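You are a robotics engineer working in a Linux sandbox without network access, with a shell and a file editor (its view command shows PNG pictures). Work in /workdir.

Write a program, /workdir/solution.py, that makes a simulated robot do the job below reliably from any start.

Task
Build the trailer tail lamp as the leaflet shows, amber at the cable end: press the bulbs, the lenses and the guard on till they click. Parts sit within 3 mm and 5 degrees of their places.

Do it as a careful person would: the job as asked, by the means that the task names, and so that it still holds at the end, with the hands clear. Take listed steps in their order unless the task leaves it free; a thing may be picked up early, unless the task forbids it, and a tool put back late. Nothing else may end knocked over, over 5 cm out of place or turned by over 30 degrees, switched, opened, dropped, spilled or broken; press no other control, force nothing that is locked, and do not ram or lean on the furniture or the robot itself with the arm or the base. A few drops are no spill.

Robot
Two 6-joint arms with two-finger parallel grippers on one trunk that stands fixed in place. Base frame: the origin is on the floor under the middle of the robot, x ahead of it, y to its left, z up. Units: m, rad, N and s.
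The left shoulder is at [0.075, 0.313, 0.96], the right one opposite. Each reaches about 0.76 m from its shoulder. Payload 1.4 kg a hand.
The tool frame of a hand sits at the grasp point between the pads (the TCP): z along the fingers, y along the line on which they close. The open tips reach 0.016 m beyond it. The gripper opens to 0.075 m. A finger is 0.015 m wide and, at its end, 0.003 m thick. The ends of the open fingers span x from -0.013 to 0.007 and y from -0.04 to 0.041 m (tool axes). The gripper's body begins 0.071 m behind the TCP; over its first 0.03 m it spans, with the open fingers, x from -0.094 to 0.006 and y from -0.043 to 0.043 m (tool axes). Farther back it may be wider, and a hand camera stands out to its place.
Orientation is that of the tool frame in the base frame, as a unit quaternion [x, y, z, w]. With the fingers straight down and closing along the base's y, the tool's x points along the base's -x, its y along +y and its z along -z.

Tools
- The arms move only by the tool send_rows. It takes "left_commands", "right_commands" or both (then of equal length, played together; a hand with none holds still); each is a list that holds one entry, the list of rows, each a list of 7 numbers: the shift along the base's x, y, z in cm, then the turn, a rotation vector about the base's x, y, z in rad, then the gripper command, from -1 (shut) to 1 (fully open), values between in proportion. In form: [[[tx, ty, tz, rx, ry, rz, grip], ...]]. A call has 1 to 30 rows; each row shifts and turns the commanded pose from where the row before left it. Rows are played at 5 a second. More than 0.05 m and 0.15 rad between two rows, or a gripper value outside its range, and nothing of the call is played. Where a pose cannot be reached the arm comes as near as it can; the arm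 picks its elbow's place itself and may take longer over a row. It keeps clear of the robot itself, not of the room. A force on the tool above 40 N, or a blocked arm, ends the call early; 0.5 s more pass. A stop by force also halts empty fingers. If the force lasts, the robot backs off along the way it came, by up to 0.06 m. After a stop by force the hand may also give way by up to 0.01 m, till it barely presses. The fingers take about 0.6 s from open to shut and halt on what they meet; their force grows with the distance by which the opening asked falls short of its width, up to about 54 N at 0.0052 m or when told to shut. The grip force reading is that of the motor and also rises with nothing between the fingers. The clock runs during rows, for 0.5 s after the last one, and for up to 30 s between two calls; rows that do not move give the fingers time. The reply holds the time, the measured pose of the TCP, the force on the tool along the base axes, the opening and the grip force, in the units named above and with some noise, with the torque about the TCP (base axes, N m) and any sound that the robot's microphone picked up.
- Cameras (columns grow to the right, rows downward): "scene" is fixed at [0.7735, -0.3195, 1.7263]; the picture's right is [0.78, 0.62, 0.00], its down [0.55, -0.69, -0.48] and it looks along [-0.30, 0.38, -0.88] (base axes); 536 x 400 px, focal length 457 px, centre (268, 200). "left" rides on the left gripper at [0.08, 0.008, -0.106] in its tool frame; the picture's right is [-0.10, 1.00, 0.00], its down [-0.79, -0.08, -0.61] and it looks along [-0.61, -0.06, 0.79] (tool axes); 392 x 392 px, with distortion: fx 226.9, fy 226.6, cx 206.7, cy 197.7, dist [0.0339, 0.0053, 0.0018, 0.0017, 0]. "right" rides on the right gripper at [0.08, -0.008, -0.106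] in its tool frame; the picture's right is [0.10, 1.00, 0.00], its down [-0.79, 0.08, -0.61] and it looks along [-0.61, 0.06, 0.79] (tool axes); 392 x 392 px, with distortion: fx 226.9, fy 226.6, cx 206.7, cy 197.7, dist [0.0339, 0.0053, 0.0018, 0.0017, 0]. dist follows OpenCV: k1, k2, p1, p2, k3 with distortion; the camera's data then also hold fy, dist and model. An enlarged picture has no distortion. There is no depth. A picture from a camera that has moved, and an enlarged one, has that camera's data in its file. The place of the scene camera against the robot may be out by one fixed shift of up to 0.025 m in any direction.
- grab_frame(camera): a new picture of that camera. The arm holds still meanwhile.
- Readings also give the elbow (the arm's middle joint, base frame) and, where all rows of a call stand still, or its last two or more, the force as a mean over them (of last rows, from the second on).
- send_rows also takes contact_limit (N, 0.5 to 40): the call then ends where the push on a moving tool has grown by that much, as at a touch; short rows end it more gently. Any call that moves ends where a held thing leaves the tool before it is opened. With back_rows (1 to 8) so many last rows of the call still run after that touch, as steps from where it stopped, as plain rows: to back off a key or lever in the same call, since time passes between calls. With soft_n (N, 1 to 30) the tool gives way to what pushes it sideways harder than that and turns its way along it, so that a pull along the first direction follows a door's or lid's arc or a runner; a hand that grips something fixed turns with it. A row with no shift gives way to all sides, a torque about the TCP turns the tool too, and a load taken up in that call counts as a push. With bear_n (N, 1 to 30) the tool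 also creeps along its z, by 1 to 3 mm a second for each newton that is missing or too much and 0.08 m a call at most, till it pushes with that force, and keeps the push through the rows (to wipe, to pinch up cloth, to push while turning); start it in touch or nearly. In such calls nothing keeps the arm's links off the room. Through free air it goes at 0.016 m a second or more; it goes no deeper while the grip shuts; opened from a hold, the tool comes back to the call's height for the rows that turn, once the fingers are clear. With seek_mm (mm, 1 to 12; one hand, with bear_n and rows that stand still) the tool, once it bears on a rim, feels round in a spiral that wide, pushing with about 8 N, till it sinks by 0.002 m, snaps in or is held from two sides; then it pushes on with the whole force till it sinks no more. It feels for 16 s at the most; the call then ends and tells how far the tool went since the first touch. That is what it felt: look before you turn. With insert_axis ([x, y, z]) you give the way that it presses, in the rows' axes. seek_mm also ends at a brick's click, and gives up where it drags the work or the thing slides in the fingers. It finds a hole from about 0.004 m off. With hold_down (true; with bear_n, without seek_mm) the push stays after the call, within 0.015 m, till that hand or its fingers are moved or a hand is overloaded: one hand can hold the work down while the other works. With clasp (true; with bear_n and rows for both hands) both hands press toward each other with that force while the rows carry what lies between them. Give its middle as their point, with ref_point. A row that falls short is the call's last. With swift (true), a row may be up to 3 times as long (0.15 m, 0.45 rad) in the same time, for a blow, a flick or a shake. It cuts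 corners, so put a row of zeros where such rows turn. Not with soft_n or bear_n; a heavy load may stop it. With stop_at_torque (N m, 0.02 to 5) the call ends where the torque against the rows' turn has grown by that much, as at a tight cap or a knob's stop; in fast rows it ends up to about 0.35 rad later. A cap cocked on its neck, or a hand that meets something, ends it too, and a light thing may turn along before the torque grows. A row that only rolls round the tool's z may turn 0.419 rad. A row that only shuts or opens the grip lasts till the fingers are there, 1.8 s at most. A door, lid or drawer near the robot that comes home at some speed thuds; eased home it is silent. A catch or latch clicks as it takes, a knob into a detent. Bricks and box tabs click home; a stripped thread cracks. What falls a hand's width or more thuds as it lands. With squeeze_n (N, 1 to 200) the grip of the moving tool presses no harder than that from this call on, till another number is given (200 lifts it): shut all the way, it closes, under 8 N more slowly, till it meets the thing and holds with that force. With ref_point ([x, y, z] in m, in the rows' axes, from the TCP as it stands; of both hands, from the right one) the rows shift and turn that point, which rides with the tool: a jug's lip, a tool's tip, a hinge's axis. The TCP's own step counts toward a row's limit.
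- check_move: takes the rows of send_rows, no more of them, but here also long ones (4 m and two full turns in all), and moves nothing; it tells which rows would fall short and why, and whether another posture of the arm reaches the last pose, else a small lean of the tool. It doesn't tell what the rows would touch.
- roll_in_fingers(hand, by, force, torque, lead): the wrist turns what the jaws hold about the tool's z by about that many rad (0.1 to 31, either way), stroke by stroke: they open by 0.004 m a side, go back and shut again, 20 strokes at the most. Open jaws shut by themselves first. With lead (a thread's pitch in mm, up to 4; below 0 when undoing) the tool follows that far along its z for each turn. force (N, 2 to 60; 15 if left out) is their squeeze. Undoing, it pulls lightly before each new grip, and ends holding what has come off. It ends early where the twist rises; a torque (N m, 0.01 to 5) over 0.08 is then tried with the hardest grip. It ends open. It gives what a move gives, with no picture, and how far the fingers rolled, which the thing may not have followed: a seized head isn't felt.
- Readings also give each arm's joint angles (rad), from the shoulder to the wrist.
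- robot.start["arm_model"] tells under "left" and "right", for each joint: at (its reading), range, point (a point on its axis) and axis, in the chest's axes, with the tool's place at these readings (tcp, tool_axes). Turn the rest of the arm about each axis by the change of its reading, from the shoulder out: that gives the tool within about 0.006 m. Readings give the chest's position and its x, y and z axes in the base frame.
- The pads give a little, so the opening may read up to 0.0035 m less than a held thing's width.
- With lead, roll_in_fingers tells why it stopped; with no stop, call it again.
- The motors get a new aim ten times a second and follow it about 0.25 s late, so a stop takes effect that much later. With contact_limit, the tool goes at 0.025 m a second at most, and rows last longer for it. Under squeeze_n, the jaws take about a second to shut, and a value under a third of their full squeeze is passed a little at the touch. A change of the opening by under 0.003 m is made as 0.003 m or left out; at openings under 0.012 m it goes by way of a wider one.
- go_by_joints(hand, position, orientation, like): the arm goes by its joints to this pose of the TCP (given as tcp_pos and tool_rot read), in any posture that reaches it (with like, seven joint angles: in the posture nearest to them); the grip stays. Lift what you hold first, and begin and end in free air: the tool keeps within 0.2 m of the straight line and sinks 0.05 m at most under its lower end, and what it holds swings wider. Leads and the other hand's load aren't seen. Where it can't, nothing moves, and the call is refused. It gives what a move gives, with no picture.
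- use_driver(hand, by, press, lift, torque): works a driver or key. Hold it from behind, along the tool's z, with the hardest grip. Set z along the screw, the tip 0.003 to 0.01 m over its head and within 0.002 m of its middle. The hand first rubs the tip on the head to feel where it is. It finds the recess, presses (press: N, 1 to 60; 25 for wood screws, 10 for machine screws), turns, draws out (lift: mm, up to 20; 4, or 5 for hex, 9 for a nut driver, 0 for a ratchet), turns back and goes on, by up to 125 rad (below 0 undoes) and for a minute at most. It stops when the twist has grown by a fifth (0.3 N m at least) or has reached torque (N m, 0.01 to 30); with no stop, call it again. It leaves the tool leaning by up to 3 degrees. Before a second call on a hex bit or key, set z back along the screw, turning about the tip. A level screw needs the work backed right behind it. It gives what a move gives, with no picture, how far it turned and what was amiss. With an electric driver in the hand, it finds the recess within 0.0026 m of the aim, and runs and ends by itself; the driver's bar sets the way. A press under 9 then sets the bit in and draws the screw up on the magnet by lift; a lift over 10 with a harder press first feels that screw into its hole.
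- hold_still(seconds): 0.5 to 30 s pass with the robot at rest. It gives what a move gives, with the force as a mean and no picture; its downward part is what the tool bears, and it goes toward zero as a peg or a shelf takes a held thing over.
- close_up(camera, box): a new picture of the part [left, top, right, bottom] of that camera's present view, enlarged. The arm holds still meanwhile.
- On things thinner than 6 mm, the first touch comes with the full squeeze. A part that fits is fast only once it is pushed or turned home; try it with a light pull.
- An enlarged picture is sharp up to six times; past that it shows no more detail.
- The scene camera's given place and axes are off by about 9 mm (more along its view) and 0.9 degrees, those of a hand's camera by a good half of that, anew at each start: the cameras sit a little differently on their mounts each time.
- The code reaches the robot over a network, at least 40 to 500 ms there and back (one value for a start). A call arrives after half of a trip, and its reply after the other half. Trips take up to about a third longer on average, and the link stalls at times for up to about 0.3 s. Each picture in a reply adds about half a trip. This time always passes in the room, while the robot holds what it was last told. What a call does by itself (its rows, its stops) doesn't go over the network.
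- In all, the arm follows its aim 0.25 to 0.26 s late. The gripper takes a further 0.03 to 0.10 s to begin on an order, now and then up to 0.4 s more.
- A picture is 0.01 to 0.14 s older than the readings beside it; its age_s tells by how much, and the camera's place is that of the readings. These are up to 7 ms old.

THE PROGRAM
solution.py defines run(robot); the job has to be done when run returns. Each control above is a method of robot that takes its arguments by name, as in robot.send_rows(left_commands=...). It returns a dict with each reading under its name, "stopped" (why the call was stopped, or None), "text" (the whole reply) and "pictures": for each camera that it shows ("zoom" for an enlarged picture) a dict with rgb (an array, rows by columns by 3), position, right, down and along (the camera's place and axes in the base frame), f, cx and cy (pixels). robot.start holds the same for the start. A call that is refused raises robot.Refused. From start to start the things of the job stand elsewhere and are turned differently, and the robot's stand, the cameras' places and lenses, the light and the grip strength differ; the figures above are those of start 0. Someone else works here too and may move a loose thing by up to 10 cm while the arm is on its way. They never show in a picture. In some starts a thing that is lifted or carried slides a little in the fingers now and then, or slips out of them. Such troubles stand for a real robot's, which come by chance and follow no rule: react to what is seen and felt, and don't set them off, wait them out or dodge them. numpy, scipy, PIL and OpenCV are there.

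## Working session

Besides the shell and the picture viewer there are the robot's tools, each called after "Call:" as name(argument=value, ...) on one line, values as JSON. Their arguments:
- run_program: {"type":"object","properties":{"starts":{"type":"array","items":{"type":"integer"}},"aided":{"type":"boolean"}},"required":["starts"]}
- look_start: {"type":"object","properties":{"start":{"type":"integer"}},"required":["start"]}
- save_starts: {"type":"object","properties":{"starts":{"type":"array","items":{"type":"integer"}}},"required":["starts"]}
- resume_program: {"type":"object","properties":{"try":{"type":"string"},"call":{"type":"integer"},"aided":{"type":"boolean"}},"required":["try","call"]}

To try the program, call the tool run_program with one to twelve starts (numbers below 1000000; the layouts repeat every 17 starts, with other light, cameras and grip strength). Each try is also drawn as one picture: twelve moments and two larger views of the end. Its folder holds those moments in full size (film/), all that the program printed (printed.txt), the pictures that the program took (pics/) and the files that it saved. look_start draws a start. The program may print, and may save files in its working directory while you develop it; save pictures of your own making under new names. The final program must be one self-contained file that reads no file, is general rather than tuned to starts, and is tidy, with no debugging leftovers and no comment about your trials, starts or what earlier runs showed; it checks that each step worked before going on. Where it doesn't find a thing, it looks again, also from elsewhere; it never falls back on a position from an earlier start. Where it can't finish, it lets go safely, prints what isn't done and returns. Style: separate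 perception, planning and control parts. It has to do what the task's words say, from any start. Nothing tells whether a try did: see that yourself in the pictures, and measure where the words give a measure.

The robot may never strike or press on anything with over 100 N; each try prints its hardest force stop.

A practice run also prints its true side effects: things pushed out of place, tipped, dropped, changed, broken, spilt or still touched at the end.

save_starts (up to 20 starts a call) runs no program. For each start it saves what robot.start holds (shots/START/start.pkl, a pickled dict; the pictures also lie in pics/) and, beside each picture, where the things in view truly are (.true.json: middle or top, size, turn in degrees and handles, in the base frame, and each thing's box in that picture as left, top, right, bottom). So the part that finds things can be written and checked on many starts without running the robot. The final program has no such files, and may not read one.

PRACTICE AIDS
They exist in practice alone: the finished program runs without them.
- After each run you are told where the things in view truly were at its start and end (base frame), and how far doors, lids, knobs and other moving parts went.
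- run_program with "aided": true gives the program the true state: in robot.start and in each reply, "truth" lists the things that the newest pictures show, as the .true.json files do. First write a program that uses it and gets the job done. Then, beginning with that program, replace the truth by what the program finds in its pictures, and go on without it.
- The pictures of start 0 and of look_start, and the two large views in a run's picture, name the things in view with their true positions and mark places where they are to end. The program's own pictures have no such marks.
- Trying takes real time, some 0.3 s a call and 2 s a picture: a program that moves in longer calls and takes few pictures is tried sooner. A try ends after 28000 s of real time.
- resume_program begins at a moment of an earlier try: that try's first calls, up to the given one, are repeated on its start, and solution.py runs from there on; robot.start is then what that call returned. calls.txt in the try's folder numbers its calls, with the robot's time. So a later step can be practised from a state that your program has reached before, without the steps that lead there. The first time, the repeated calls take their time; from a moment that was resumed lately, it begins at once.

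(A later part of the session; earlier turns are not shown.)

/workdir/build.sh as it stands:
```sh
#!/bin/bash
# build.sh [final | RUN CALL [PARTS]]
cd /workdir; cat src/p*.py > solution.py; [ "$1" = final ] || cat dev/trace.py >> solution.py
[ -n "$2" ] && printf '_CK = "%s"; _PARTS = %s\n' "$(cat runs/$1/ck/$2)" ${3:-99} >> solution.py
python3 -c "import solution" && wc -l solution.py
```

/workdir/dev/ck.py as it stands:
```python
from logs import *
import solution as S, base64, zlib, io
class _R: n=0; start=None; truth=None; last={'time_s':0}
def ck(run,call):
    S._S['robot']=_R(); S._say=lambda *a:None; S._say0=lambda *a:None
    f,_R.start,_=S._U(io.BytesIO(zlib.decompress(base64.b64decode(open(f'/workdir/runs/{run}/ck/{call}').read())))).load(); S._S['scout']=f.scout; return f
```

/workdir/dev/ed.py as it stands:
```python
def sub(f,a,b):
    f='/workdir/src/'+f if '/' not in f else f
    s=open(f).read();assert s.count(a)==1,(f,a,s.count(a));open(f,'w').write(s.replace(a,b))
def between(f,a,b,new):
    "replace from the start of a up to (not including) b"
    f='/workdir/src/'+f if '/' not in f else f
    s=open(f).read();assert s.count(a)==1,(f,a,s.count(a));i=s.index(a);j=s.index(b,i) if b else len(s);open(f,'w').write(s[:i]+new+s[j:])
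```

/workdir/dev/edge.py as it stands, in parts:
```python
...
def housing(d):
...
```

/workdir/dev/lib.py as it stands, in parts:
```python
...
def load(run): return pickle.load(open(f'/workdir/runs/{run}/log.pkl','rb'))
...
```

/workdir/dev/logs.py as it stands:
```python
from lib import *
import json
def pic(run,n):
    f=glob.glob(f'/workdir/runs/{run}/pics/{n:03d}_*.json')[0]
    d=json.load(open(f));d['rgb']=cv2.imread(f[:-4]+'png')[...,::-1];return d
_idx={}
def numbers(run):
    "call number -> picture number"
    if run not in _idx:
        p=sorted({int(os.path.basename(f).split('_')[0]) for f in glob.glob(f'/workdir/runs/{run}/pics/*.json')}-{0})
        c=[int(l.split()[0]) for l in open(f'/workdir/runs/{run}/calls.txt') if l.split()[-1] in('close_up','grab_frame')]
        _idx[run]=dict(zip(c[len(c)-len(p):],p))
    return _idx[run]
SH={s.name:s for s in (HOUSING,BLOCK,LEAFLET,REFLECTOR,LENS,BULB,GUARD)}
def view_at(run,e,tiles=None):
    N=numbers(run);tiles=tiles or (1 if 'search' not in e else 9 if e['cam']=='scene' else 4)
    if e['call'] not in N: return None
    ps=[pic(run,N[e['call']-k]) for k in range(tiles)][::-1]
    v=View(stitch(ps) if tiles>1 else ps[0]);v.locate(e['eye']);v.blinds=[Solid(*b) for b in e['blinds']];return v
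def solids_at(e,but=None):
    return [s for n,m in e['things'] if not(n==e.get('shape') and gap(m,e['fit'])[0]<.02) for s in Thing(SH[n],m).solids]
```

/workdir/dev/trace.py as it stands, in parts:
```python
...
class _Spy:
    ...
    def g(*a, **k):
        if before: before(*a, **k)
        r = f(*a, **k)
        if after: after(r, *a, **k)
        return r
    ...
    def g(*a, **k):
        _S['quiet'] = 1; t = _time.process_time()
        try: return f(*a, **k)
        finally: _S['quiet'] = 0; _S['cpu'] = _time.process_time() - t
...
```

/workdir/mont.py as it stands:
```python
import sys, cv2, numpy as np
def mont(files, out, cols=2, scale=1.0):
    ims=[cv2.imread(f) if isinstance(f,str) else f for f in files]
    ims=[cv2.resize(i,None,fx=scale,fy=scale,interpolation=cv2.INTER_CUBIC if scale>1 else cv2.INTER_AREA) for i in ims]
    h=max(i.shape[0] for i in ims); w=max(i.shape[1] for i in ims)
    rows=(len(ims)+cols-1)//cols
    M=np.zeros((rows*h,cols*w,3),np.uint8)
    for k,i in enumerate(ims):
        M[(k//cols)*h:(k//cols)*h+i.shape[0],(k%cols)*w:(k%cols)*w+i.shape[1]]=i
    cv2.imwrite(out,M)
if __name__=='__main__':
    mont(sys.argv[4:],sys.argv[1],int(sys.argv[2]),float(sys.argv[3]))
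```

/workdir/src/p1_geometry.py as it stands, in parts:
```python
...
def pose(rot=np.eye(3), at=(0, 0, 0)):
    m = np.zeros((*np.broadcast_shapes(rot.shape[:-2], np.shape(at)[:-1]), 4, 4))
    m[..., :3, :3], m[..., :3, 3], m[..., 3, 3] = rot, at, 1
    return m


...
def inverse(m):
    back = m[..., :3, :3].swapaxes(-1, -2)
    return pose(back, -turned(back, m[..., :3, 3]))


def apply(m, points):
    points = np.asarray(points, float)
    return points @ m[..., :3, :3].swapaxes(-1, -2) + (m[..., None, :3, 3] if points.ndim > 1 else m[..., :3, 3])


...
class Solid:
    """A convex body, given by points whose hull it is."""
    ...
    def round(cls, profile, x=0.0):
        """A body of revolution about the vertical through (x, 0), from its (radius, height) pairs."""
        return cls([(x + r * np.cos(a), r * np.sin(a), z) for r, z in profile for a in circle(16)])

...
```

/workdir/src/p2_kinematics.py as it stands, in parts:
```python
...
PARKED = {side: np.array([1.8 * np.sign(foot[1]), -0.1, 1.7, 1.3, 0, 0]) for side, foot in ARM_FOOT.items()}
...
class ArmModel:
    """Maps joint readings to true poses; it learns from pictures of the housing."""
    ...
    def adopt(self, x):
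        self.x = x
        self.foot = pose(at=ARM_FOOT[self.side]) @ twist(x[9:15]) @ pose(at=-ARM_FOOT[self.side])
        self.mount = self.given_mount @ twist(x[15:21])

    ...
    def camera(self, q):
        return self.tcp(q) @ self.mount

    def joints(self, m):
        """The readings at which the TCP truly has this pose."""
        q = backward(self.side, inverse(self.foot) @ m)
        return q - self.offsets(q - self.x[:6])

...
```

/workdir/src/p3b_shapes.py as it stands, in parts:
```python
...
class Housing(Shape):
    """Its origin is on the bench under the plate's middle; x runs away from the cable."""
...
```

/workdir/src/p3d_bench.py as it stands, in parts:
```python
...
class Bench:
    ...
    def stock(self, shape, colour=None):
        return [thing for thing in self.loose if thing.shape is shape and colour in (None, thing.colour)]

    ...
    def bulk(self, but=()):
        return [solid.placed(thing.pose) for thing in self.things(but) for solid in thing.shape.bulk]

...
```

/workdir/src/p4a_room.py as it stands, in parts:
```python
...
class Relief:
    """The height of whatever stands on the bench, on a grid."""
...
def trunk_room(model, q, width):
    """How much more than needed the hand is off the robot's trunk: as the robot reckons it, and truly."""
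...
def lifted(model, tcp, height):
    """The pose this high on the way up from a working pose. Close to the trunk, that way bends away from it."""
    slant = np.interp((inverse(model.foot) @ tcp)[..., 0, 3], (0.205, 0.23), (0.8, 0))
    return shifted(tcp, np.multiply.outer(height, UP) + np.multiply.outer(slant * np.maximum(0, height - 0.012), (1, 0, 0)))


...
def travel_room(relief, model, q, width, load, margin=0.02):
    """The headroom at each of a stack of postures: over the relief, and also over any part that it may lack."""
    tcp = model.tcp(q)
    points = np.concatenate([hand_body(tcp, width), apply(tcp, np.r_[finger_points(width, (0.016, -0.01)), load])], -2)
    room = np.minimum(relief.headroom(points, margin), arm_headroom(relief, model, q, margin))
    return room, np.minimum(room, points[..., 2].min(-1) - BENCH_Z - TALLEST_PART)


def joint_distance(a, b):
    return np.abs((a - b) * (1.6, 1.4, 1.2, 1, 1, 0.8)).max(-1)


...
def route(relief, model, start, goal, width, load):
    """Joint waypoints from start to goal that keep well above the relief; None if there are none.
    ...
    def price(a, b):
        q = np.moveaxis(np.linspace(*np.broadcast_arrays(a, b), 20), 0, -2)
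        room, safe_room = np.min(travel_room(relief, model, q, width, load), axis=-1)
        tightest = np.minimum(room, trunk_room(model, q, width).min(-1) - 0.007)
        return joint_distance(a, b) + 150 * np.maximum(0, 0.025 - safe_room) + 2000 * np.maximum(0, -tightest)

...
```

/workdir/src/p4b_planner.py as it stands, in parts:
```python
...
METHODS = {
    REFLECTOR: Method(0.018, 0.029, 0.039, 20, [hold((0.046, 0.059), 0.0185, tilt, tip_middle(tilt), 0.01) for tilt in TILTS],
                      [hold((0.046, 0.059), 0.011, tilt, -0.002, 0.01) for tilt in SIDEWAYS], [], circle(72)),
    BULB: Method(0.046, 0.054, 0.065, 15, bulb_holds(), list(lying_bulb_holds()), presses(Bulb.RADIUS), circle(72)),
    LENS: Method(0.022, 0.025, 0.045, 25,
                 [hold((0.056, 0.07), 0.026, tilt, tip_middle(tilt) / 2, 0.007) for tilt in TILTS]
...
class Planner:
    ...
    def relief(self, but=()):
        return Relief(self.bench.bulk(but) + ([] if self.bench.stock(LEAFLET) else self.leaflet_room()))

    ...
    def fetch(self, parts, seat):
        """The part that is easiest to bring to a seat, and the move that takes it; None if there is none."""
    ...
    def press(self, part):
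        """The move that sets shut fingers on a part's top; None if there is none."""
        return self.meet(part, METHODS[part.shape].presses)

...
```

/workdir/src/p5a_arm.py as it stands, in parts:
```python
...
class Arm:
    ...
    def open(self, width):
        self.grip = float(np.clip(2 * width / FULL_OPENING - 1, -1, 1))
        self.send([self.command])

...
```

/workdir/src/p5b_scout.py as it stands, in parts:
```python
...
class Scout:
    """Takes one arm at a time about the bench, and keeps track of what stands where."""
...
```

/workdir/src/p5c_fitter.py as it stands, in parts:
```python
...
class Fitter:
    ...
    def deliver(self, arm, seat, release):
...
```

View /workdir/v/a.png

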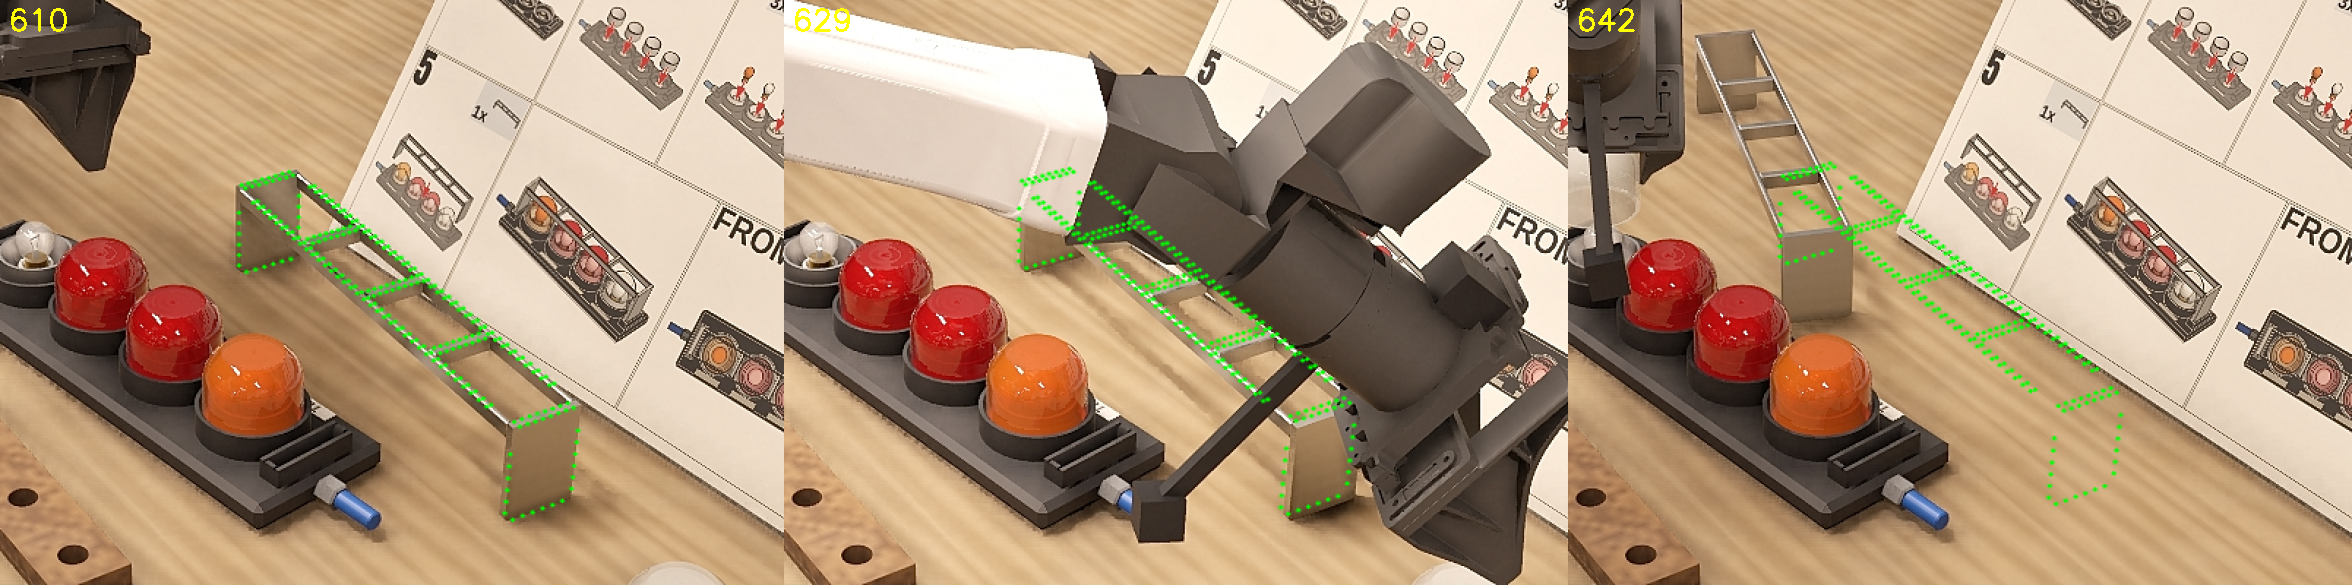

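```bash
cd /workdir && cat src/p5a_arm.py | sed -n 1,130p; cat src/p5b_scout.py | sed -n 1,110p
```

```text
# ======================================================================================================
# Control, 1: one arm
# ======================================================================================================

FINGERTIPS = [(0, 0, FINGER[0, 0])]


class Setback(Exception):
    """A step did not work; it may be tried again."""


class Blocked(Setback):
    """The hand has come down on something that was not known to be there."""


@dataclass
class Load:
    part: Thing
    hold: Hold          # as the planner takes it to be
    tcp: np.ndarray     # in the part's frame, as last seen
    firm: bool          # whether the hold is good enough to fit the part
    measured: bool = False  # whether it has been seen since it last touched anything
    refusals: int = 0   # how often it would not go in, held like this


def mosaic(robot, camera, count):
    """A camera's whole view, put together from count x count enlarged parts."""
    size = np.array(robot.start["pictures"][camera]["rgb"].shape[1::-1])
    tile = size / count + 2
    corners = [np.array(cell) / (count - 1) * (size - tile) for cell in itertools.product(range(count), repeat=2)]
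    boxes = [[int(round(v)) for v in (*corner, *corner + tile)] for corner in corners]
    return stitch([robot.close_up(camera=camera, box=box)["pictures"]["zoom"] for box in boxes])


def close_up(robot, camera, whole, centre, radius):
    """An enlarged picture of a ball about centre; whole is the camera's present view, or one taken from the same place."""
    half = np.clip(radius * whole.scale(centre), whole.size[1] / 12, whole.size[1] / 2)
    middle = np.clip(whole.project(centre), half, whole.size - half)
    return robot.close_up(camera=camera, box=[int(round(v)) for v in (*middle - half, *middle + half)])["pictures"]["zoom"]


class Arm:
    """Moves one arm to true poses, closing the loop on its readings, and takes its pictures."""
    # The joints come to rest where expected only if each has just moved one way, against its friction and its play.
    RUN_UP = 0.026      # the way down that does this for the joints that bear the weight
    SWAY = np.array([0.02, 0, 0, 0, 0.03, 0.03])     # the turns that do it for the others
    STIFFNESS = np.array([80, 80, 80, 15, 10, 10])  # of the joints, in N m per rad
    HARDEST_PUSH = 35.0

    def __init__(self, robot, side):
        self.robot, self.side = robot, side
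        self.lag = np.zeros(6)      # how far the joints stay short of their command on the way down
        self.load, self.grip, self.clicks = None, 1.0, 0
        self.read(robot.start)
        self.command = forward(side, self.q)
        self.model = ArmModel(side, inverse(self.command) @ given_pose(robot.start["pictures"][side]))

    def read(self, reply):
        """Takes in a reply's readings; the joint angles are refined by the finer reading of the TCP."""
        azimuth, shoulder, _, elbow, pitch, yaw, roll = reply[self.side + "_joint angles"]
        mirror = -1 if self.side == "left" else 1
        q = np.array([mirror * azimuth, shoulder, elbow, pitch, -mirror * (np.pi / 2 - yaw), mirror * roll])
        points, axes, tcp = skeleton(self.side, q)
        jacobian = np.r_[np.cross(axes, tcp[:3, 3] - points).T / 0.0001, axes.T / 0.0008, np.eye(6) / 0.0007]
        turn = Rotation.from_quat(reply[self.side + "_tool_rot"]).as_matrix() @ tcp[:3, :3].T
        error = np.r_[(reply[self.side + "_tcp_pos"] - tcp[:3, 3]) / 0.0001, rot_log(turn) / 0.0008, np.zeros(6)]
        self.q, self.width = q + np.linalg.lstsq(jacobian, error, rcond=None)[0], reply[self.side + "_width"]
        self.force = np.array(reply[self.side + "_contact_force"])
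        self.clicks += any(word in str(reply.get("heard")) for word in ("snap", "click"))

    @property
    def tcp(self):
        return self.model.tcp(self.q)

    @property
    def load_points(self):
        return apply(inverse(self.load.tcp), self.load.part.shape.points) if self.load else NO_LOAD

    def send(self, poses, **options):
        """Plays commanded poses, given in the frame of the readings."""
        rows, last = [], self.command
        for m in poses:
            shift, turn = m[:3, 3] - last[:3, 3], rot_log(m[:3, :3] @ last[:3, :3].T)
            parts = int(max(np.linalg.norm(shift) / 0.045, np.linalg.norm(turn) / 0.14)) + 1
            row = [float(v) for v in (*shift * 100 / parts, *turn / parts, self.grip)]
            rows += [(row, blend(last, m, (k + 1) / parts)) for k in range(parts)]
            last = m
        for first in range(0, len(rows), 30):
            batch = rows[first:first + 30]
            reply = self.robot.send_rows(**{self.side + "_commands": [[row for row, _ in batch]]}, **options)
            self.read(reply)
            if reply["stopped"] or "out of reach" in reply["text"]:
                self.command = forward(self.side, self.q)
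                raise Setback(f"the {self.side} arm was stopped: {reply['stopped'] or 'out of reach'}")
            self.command = batch[-1][1]

    def drive(self, postures):
        """Goes through postures, a row for each, and gives the arm time to come to rest."""
        if not np.isfinite(postures).all():
            raise Setback(f"the {self.side} arm does not reach that far")
        poses = forward(self.side, np.clip(postures, JOINT_LOW + 0.002, JOINT_HIGH - 0.002))
        self.send([*poses, *[poses[-1]] * 3])

    def follow(self, waypoints):
        """Goes through joint waypoints, easing in and out."""
        corners = np.array([self.q, *waypoints])
        lengths = np.r_[0, np.cumsum(joint_distance(corners[1:], corners[:-1]) + 1e-6)]
        t = np.linspace(0, 1, int(lengths[-1] / 0.1) + 3)[1:]
        marks = lengths[-1] * (0.5 * t + 0.25 * (1 - np.cos(np.pi * t)))
        path = np.array([np.interp(marks, lengths, joint) for joint in corners.T]).T
        self.drive(np.r_[path + np.outer(1 - t, self.lag) + np.outer(t, self.SWAY),
                         corners[-1] + np.outer((1, 0.7, 0.4, 0.15, 0), self.SWAY)])
        self.lag = np.clip(corners[-1] - self.q, -0.06, 0.06)

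    def glide(self, tcp, *heights, step=0.004):
        """Goes from height to height on the way up from a working pose."""
        marks = [np.linspace(a, b, int(abs(b - a) / step) + 2)[1:] for a, b in zip(heights, heights[1:])]
        self.drive(self.model.joints(lifted(self.model, tcp, np.concatenate([heights[:1], *marks]))) + self.lag)

    def miss(self, tcp, points):
        """How far points that ride with the hand are from where they would be at this pose: sideways, and above."""
        errors = apply(self.tcp, points) - apply(tcp, points)
        return np.hypot(*errors.T[:2]).max(), errors[:, 2].mean()

    def settle(self, tcp, height, points, tolerance):
        """Comes down to a height above a working pose, again and again, till the points are in their places."""
        goal = lifted(self.model, tcp, height)
        way = self.model.joints(lifted(self.model, tcp, height + self.RUN_UP * np.r_[0.5, 1, np.linspace(1, 0, 8)]))


# ======================================================================================================
# Control, 2: getting about, and looking
# ======================================================================================================

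class Scout:
    """Takes one arm at a time about the bench, and keeps track of what stands where."""

    def __init__(self, robot):
        self.robot, self.bench = robot, Bench()
        self.arms = {side: Arm(robot, side) for side in SIDES}
        self.planner = Planner(self.bench, {side: arm.model for side, arm in self.arms.items()})
        self.lookouts = []      # the places from which the bench has been searched
        self.overlooked = None  # the housing's pose, if it has just been found anew
        self.scene_pose = given_pose(robot.start["pictures"]["scene"])
        self.scene_credit = 0   # how many more false alarms the scene camera may raise; none till it is located

    def travel(self, arm, goal):
        """Takes an arm to a posture, with the other one parked."""
        for other in self.arms.values():
            if other is not arm:
                self.park(other)
        self.move(arm, goal)

    def park(self, arm):
        if joint_distance(arm.q, PARKED[arm.side]) > 0.15:
            self.move(arm, PARKED[arm.side])

    def move(self, arm, goal):
        waypoints = [goal]
        if self.bench.housing:
            waypoints = route(self.planner.relief(), arm.model, arm.q, goal, arm.width, arm.load_points)
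        if waypoints is None:
            raise Setback(f"there is no free way for the {arm.side} arm")
        arm.follow(waypoints)

    def trunk_solids(self, arm):
        return [solid.placed(arm.model.foot) for solid in TRUNK]

    def robot_solids(self, but=None):
        return self.trunk_solids(but or self.arms["left"]) + [solid for arm in self.arms.values() if arm is not but
                                                              for solid in arm_solids(arm.model, arm.q)]

    def scene_view(self, picture):
        view = View(picture)
        view.locate(self.scene_pose @ inverse(given_pose(self.robot.start["pictures"]["scene"])) @ view.given)
        return view

    def overview(self):
        """The scene camera's whole view, with both arms out of it."""
        for arm in self.arms.values():
            self.park(arm)
        return self.scene_view(mosaic(self.robot, "scene", 3))

    def survey(self):
        """Finds the housing, and whatever else the scene camera shows."""
        view = self.overview()
        fit = find_housing(view, (0.45, 0), 0.55)
        if fit is None:
            return self.sweep_for_housing()
        self.bench.move_housing(fit.pose)
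        correction = self.bench.housing.pose @ inverse(fit.pose)
        self.scene_pose, self.scene_credit = correction @ self.scene_pose, 4
        view.locate(correction @ view.pose)
        self.bench.search(view, self.bench.housing.middle, 0.62, self.robot_solids())

    def guard_has_moved(self, arm):
        """Checks on the guard, which is tall and easily upset, if the hand is near it. In doubt, it is sought anew."""
        bench, posture = self.bench, arm.q
        guard = next((part for part in bench.parts_near(arm.tcp[:3, 3], 0.24) if part.shape is GUARD), None)
        if guard is None or not self.scene_credit:
            return False
        whole, solids = self.scene_view(self.robot.start["pictures"]["scene"]), self.robot_solids() + bench.solids(but=[guard])
        if whole.shows(apply(guard.pose, GUARD.points), solids).mean() < 0.25:
            return False
        view = self.scene_view(close_up(self.robot, "scene", whole, guard.middle, 0.17))
        starts = spun(guard.pose, guard.middle, np.linspace(-0.04, 0.04, 3))
        if best_fit(view, GUARD, starts, 0.015, [0.01] * 3 + [0.02, 0.02, 0.1], solids).support > 0.62:
            return False
        view = self.overview()
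        bench.lose(guard)
        bench.search(view, guard.middle, 0.2, self.robot_solids())
        self.hunt([GUARD], most_looks=4)
        if not any(np.abs(apply(inverse(guard.pose) @ found.pose, GUARD.feet)[:, 1]).max() < 0.012
                   and gap(found.pose, guard.pose)[0] < 0.015 for found in bench.stock(GUARD)):
            return True
        self.scene_credit -= 1
        self.travel(arm, posture)
        return False

    def sweep_for_housing(self):
        """Looks for the housing with each hand in turn, high above the bench."""
        for azimuth, arm in itertools.product((0.0, -0.6, 0.6), self.arms.values()):
            self.travel(arm, np.r_[azimuth, PARKED[arm.side][1:]])
            fit = find_housing(arm.fine_view(), ARM_FOOT[arm.side] + rot_z(azimuth) @ (0.4, 0, 0), 0.35)
            if fit:
                return self.bench.move_housing(fit.pose)
        raise Setback("the housing was not found")

    def overlook_housing(self, arm):
        """Finds the housing anew, from high above it: the view and the fit."""
        housing, used = self.bench.housing, []
        points = apply(housing.pose, [(x, 0, 0.02) for x in np.linspace(-0.2, 0.16, 7)])
        for _ in range(3):
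            choice = self.planner.viewpoint(points, np.array([1, 1, 1, 2, 1, 1, 1]), [arm.side], used)
            if choice:
                self.travel(arm, choice[1])
                view = arm.fine_view()
                fit = find_housing(view, housing.middle, 0.2, self.bench.mounted(), [housing.pose])
```

```bash
cd /workdir/dev && cat > t61.py <<'E'
from ck import *
run,call=sys.argv[1],int(sys.argv[2])
f=ck(run,call)
b,P=f.bench,f.planner;arm=f.carrier;load=arm.load
meth=S.METHODS[load.part.shape]
x=S.Housing.WELLS[len(b.fitted)%4]
put=P.put(arm.side,load.part,load.hold,b.housing.pose@S.pose(at=(x,0,meth.release)))
goal=arm.model.joints(S.lifted(arm.model,put.tcp,S.RISE));rel=P.relief()
W=S.route(rel,arm.model,arm.q,goal,arm.width,arm.load_points)
print(arm.q,np.array(W),sep='\n')
C=np.array([arm.q,*W]);g=b.stock(S.GUARD)[0]
for a,c in zip(C,C[1:]):
    for q in np.linspace(a,c,10 if S.joint_distance(a,c)>.5 else 2)[1:]:
        tcp=arm.model.tcp(q);cam=arm.model.camera(q)
        print(tcp[:3,3].round(3),'cam',cam[:3,3].round(3),'in guard frame',S.apply(S.inverse(g.pose),cam[:3,3]).round(3),np.round(S.travel_room(rel,arm.model,q,arm.width,arm.load_points),3))
E
OMP_NUM_THREADS=1 python3 t61.py 034_start66 640; cat sh.py
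```

```text
[ 0.292  1.359  0.546  0.433 -0.004  0.059]
[[ 0.292  1.344  0.497  0.497 -0.004  0.059]
 [ 0.292  1.35   0.406  0.582 -0.004  0.059]
 [ 0.862  0.661  1.598  0.331 -0.753 -0.766]]
[ 0.694 -0.071  0.815] cam [ 0.567 -0.112  0.826] in guard frame [-0.218  0.145  0.086] [ 0.047 -0.015]
[ 0.694 -0.071  0.835] cam [ 0.567 -0.112  0.846] in guard frame [-0.218  0.145  0.106] [0.067 0.005]
[ 0.667 -0.026  0.836] cam [ 0.55  -0.089  0.851] in guard frame [-0.189  0.143  0.111] [0.057 0.005]
[0.635 0.016 0.837] cam [ 0.531 -0.067  0.855] in guard frame [-0.161  0.142  0.115] [0.006 0.006]
[0.597 0.054 0.839] cam [ 0.511 -0.047  0.858] in guard frame [-0.132  0.144  0.118] [0.007 0.007]
[0.556 0.087 0.841] cam [ 0.49  -0.028  0.86 ] in guard frame [-0.104  0.147  0.12 ] [0.009 0.009]
[0.51  0.115 0.843] cam [ 0.466 -0.01   0.862] in guard frame [-0.075  0.153  0.122] [0.011 0.011]
[0.462 0.137 0.845] cam [0.441 0.006 0.862] in guard frame [-0.046  0.161  0.122] [0.013 0.013]
[0.411 0.154 0.847] cam [0.414 0.02  0.861] in guard frame [-0.017  0.172  0.121] [0.011 0.011]
[0.359 0.164 0.849] cam [0.384 0.033 0.858] in guard frame [0.011 0.185 0.118] [0.013 0.013]
[0.305 0.168 0.851] cam [0.353 0.043 0.855] in guard frame [0.04  0.202 0.115] [0.017 0.017]
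"sh.py run cols scale call... : pictures of these calls with fits drawn"
from logs import *
run=sys.argv[1];L=load(run);ims=[]
for c in sys.argv[4:]:
    r=run=c.split(":")[0] if ":" in c else run
    if ':' in c: r,c=c.split(':');L=load(r)
    es=[e for e in L if e['call']==int(c)]
    if not es: im=pic(r,numbers(r)[int(c)])['rgb'][...,::-1].copy()
    else:
        e=es[-1];v=view_at(r,e);k=2 if v.size[0]<500 else 1
        if 'search' in e:
            im=draw(v,None,None,k)
            for n,m in e['things']: draw(v,SH[n],m,k,im=im)
        else: im=draw(v,SH[e['shape']],e['fit'],k,solids=solids_at(e) if not e['held'] or e['shape']=='housing' else ())
    im=cv2.resize(im,(784,784*im.shape[0]//im.shape[1]),interpolation=cv2.INTER_AREA);cv2.putText(im,c,(8,30),0,1,(0,255,255),2);ims.append(im)
mont(ims,'/workdir/v/a.png',int(sys.argv[2]),float(sys.argv[3]))
```

```bash
cd /workdir/dev && grep -n "PARKED" ../src/p2_kinematics.py && cat > t62.py <<'E'
"collect the routes that were asked for at the checkpoints"
from ck import *
class Stop(Exception): pass
out=[]
STE=[(sh,c,x) for sh,parts in S.STEPS for c,x in parts]
def mv(self,arm,goal):
    out.append(dict(run=run,call=n,solids=[(s.points,s.planes) for s in self.bench.bulk()],side=arm.side,mount=arm.model.given_mount,x=arm.model.x,q=arm.q.copy(),goal=goal,width=arm.width,load=arm.load_points,lag=arm.lag.copy()))
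    arm.q=np.array(goal)
    if goal is not S.PARKED[arm.side]: raise Stop
S.Scout.move=mv
S.Scout.hunt=lambda *a,**k:None
S._checkpoint=lambda *a:None
for d in sorted(glob.glob('/workdir/runs/034_start*')+glob.glob('/workdir/runs/033_start5[1-4]')):
    run=os.path.basename(d)
    for n in sorted(int(os.path.basename(x)) for x in glob.glob(d+'/ck/*')):
        f=ck(run,n);sh,c,x=STE[len(f.bench.fitted)-(f.placed is not None)];m=S.METHODS[sh]
        seat,rel=S.pose(at=(x,0,m.seat)),S.pose(at=(x,0,m.release))
        S._S['robot'].start=S._S['robot'].start
        try:
            if f.carrier: f.deliver(f.carrier,seat,rel)
            elif f.placed is None: f.fetch(sh,c,rel)
            elif m.presses: f.press(seat)
        except (Stop,S.Setback,AttributeError): pass
    print(run,len(out),flush=True)
pickle.dump(out,open('/workdir/v/routes.pkl','wb'))
E
mkdir -p /tmp/w && cd /tmp/w && OMP_NUM_THREADS=1 PYTHONPATH=/workdir/dev timeout 570 python3 /workdir/dev/t62.py
```

```text
14:PARKED = {side: np.array([1.8 * np.sign(foot[1]), -0.1, 1.7, 1.3, 0, 0]) for side, foot in ARM_FOOT.items()}Traceback (most recent call last):
  File "/workdir/dev/t62.py", line 2, in <module>
    from ck import *
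  File "/workdir/dev/ck.py", line 1, in <module>
    from logs import *
  File "/workdir/dev/logs.py", line 1, in <module>
    from lib import *
  File "/workdir/dev/lib.py", line 2, in <module>
    for _f in sorted(glob.glob('/workdir/src/p*.py')): exec(compile(open(_f).read(),_f,'exec'))
                                                       ~~~~^^^^^^^^^^^^^^^^^^^^^^^^^^^^^^^^^^^^
  File "/workdir/src/p0_head.py", line 11, in <module>
    import cv2
ModuleNotFoundError: No module named 'cv2'
```

```bash
cd /workdir/dev && echo $PYTHONPATH && OMP_NUM_THREADS=1 timeout 570 python3 t62.py; ls
```

```text
033_start51 55
033_start52 104
033_start53 166
033_start54 208
034_start61 250
034_start63 301
034_start64 341
034_start65 403
034_start66 460
034_start67 460
034_start68 514
034_start69 564
034_start70 632
034_start71 675
034_start72 723
034_start73 779
__pycache__
ck
ck.py
core.py
e1.py
e2.py
e3.py
e4.py
e5.py
e6.py
e7.py
ed.py
edge.py
exp_drag.py
exp_settle.py
kin0.py
layouts.py
lib.py
logs.py
plot.py
sh.py
shapefit.py
show.py
sum.sh
t1.py
t10.py
t11.py
t12.py
t13.py
t14.py
t15.py
t16.py
t17.py
t18.py
t19.py
t2.py
t20.py
t21.py
t22.py
t23.py
t24.py
t25.py
t3.py
t30.py
t31.py
t32.py
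t33.py
t34.py
t35.py
t36.py
t37.py
t38.py
t4.py
t40.py
t41.py
t42.py
t43.py
t44.py
t45.py
t46.py
t5.py
t50.py
t51.py
t52.py
t53.py
t54.py
t55.py
t56.py
t57.py
t58.py
t59.py
t6.py
t60.py
t61.py
t62.py
t7.py
t8.py
t9.py
tr.sh
trace.py
xp.py
```

```bash
cd /workdir/dev && rm -rf ck && cat > t63.py <<'E'
from lib import *
R=pickle.load(open('/workdir/v/routes.pkl','rb'));res=[]
t0=time.time()
for r in R:
    rel=Relief([Solid(*s) for s in r['solids']]);M=ArmModel(r['side'],r['mount']);M.adopt(r['x'])
    W=route(rel,M,r['q'],r['goal'],r['width'],r['load'])
    if W is None: res.append((-1,1,1,0,0));continue
    C=np.array([r['q'],*W]);Q=np.concatenate([np.linspace(a,b,20) for a,b in zip(C,C[1:])])
    room,safe=travel_room(rel,M,Q,r['width'],r['load']);p=M.tcp(Q)[:,:3,3]
    step=np.r_[0,np.linalg.norm(np.diff(p[:,:2],axis=0),axis=1)]
    lateral=(np.linalg.norm(p[:,:2]-p[0,:2],axis=1)>.02)&(np.linalg.norm(p[:,:2]-p[-1,:2],axis=1)>.02)
    sag=M.tcp(r['q'])[2,3]-M.tcp(r['q']-r['lag'])[2,3]
    res.append((room[lateral].min(initial=1),(step*(room<.02)).sum(),(step*(safe<.02)).sum(),joint_distance(C[1:],C[:-1]).sum(),sag))
res=np.array(res);print('n',len(res),'none',(res[:,0]==-1).sum(),'time',time.time()-t0)
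print('min lateral room pct',np.percentile(res[:,0],[0,1,2,5,10,25,50]))
print('length with room<.02: >2cm',(res[:,1]>.02).sum(),'>10cm',(res[:,1]>.1).sum(),' safe<.02 >10cm',(res[:,2]>.1).sum(),'mean joint dist',res[:,3].mean())
print('sag pct',np.percentile(res[:,4],[0,5,50,95,100]))
for k in np.argsort(res[:,0])[:14]: print(R[k]['run'],R[k]['call'],len(R[k]['load']),res[k].round(3))
E
OMP_NUM_THREADS=1 python3 t63.py
```

```text
n 779 none 0 time 61.902684688568115
min lateral room pct [0.0011 0.0252 0.0261 0.0295 0.0338 0.0418 0.0617]
length with room<.02: >2cm 4 >10cm 2  safe<.02 >10cm 4 mean joint dist 1.957523852765853
sag pct [-0.0167 -0.0104 -0.0039  0.0037  0.0202]
034_start68 686 80 [ 0.001  0.039  0.055  1.251 -0.013]
034_start66 640 80 [ 0.006  0.429  0.48   1.605 -0.011]
034_start63 582 80 [ 0.014  0.121  0.388  1.903 -0.013]
034_start65 789 72 [ 0.023  0.     0.002  1.076 -0.009]
033_start53 741 0 [ 0.025  0.     0.     4.332 -0.005]
034_start66 334 144 [ 0.025  0.     0.001  2.939 -0.013]
034_start73 183 32 [ 0.025  0.     0.001  1.947 -0.009]
034_start72 145 32 [ 0.025  0.     0.001  1.547 -0.007]
033_start54 573 0 [ 0.025  0.     0.     1.157 -0.004]
033_start54 110 32 [ 0.025  0.     0.001  1.71  -0.01 ]
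033_start51 349 144 [ 0.025  0.     0.001  2.241 -0.   ]
034_start71 114 32 [ 0.025  0.     0.001  1.697 -0.01 ]
034_start69 168 32 [ 0.026  0.     0.001  1.743 -0.01 ]
034_start66 511 0 [ 0.026  0.     0.     3.882 -0.008]
```

```bash
cd /workdir/dev && python3 - <<'E'
from ed import *
between('p4a_room.py','''    def price(a, b):''','''    ladders = []''','''    def price(a, b):
        q = np.moveaxis(np.linspace(*np.broadcast_arrays(a, b), 20), 0, -2)
        room, safe_room = travel_room(relief, model, q, width, load)
        tightest = np.minimum(room, trunk_room(model, q, width) - 0.007).min(-1)
        strides = np.linalg.norm(np.diff(model.tcp(q)[..., :2, 3], axis=-2), axis=-1)
        lowness = np.maximum(0, 0.03 - safe_room) + 2 * np.maximum(0, 0.03 - room)
        return (joint_distance(a, b) + 500 * (strides * lowness[..., 1:]).sum(-1)
                + 150 * np.maximum(0, 0.025 - safe_room.min(-1)) + 2000 * np.maximum(0, -tightest))

''')
E
OMP_NUM_THREADS=1 python3 t63.py; cd ..; ./build.sh; cd dev;  OMP_NUM_THREADS=1 python3 t61.py 034_start66 640
```

```text
n 779 none 0 time 62.03596591949463
min lateral room pct [0.0292 0.0303 0.0315 0.0343 0.0376 0.0425 0.0625]
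length with room<.02: >2cm 0 >10cm 0  safe<.02 >10cm 0 mean joint dist 1.9660436535505217
sag pct [-0.0167 -0.0104 -0.0039  0.0037  0.0202]
033_start54 128 0 [ 0.029  0.     0.     1.527 -0.006]
034_start71 583 0 [ 0.029  0.     0.     2.676 -0.004]
033_start53 201 32 [ 0.029  0.     0.001  1.518 -0.001]
034_start68 190 32 [ 0.03   0.     0.001  2.909 -0.006]
034_start70 376 0 [ 0.03   0.     0.     4.08  -0.006]
033_start51 414 144 [ 0.03   0.     0.001  2.652 -0.001]
033_start51 96 0 [ 0.03   0.     0.     2.169 -0.003]
034_start69 153 0 [ 0.03   0.     0.     1.556 -0.004]
034_start65 163 0 [ 0.03   0.     0.     1.666 -0.009]
034_start70 823 72 [ 0.031  0.     0.001  1.121 -0.008]
034_start68 449 144 [ 0.031  0.     0.     2.616 -0.003]
034_start69 184 0 [ 0.031  0.     0.     2.035 -0.004]
034_start64 560 0 [ 0.031  0.     0.     0.912 -0.01 ]
033_start52 202 0 [ 0.031  0.     0.     1.938 -0.   ]
2427 solution.py
[ 0.292  1.359  0.546  0.433 -0.004  0.059]
[[ 0.292  1.344  0.497  0.497 -0.004  0.059]
 [ 0.292  1.35   0.406  0.582 -0.004  0.059]
 [ 0.292  0.867  0.837  0.821 -0.003  0.039]
 [ 0.862  0.63   1.564  0.397 -0.753 -0.767]
 [ 0.862  0.661  1.598  0.331 -0.753 -0.766]]
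[ 0.694 -0.071  0.815] cam [ 0.567 -0.112  0.826] in guard frame [-0.218  0.145  0.086] [ 0.047 -0.015]
[ 0.694 -0.071  0.835] cam [ 0.567 -0.112  0.846] in guard frame [-0.218  0.145  0.106] [0.067 0.005]
[ 0.687 -0.074  0.847] cam [ 0.559 -0.114  0.861] in guard frame [-0.215  0.152  0.121] [0.078 0.016]
[ 0.678 -0.076  0.859] cam [ 0.551 -0.117  0.875] in guard frame [-0.212  0.16   0.135] [0.09  0.028]
[ 0.669 -0.079  0.871] cam [ 0.543 -0.12   0.89 ] in guard frame [-0.208  0.168  0.15 ] [0.101 0.039]
[ 0.66  -0.082  0.883] cam [ 0.533 -0.123  0.905] in guard frame [-0.204  0.177  0.165] [0.112 0.05 ]
[ 0.649 -0.086  0.894] cam [ 0.523 -0.126  0.919] in guard frame [-0.2    0.187  0.179] [0.123 0.061]
[ 0.638 -0.089  0.905] cam [ 0.513 -0.13   0.933] in guard frame [-0.196  0.197  0.193] [0.133 0.071]
[ 0.626 -0.093  0.916] cam [ 0.502 -0.134  0.946] in guard frame [-0.191  0.208  0.206] [0.144 0.082]
[ 0.613 -0.097  0.926] cam [ 0.49  -0.137  0.959] in guard frame [-0.186  0.22   0.219] [0.153 0.091]
[ 0.6   -0.101  0.937] cam [ 0.477 -0.142  0.972] in guard frame [-0.181  0.232  0.232] [0.163 0.101]
[ 0.581 -0.059  0.927] cam [ 0.467 -0.122  0.964] in guard frame [-0.159  0.226  0.224] [0.153 0.091]
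[ 0.557 -0.019  0.918] cam [ 0.457 -0.102  0.954] in guard frame [-0.138  0.22   0.214] [0.128 0.082]
[0.53  0.018 0.91 ] cam [ 0.447 -0.082  0.944] in guard frame [-0.116  0.215  0.204] [0.079 0.074]
[0.499 0.052 0.902] cam [ 0.436 -0.062  0.933] in guard frame [-0.094  0.21   0.193] [0.063 0.063]
[0.465 0.083 0.894] cam [ 0.423 -0.042  0.922] in guard frame [-0.07   0.206  0.182] [0.057 0.057]
[0.428 0.11  0.887] cam [ 0.409 -0.021  0.91 ] in guard frame [-0.045  0.202  0.17 ] [0.051 0.051]
[0.389 0.134 0.881] cam [0.393 0.001 0.899] in guard frame [-0.018  0.2    0.159] [0.044 0.044]
[0.348 0.153 0.876] cam [0.374 0.022 0.887] in guard frame [0.01  0.2   0.147] [0.04 0.04]
[0.305 0.168 0.871] cam [0.353 0.043 0.875] in guard frame [0.04  0.202 0.135] [0.037 0.037]
[0.305 0.168 0.851] cam [0.353 0.043 0.855] in guard frame [0.04  0.202 0.115] [0.017 0.017]
```

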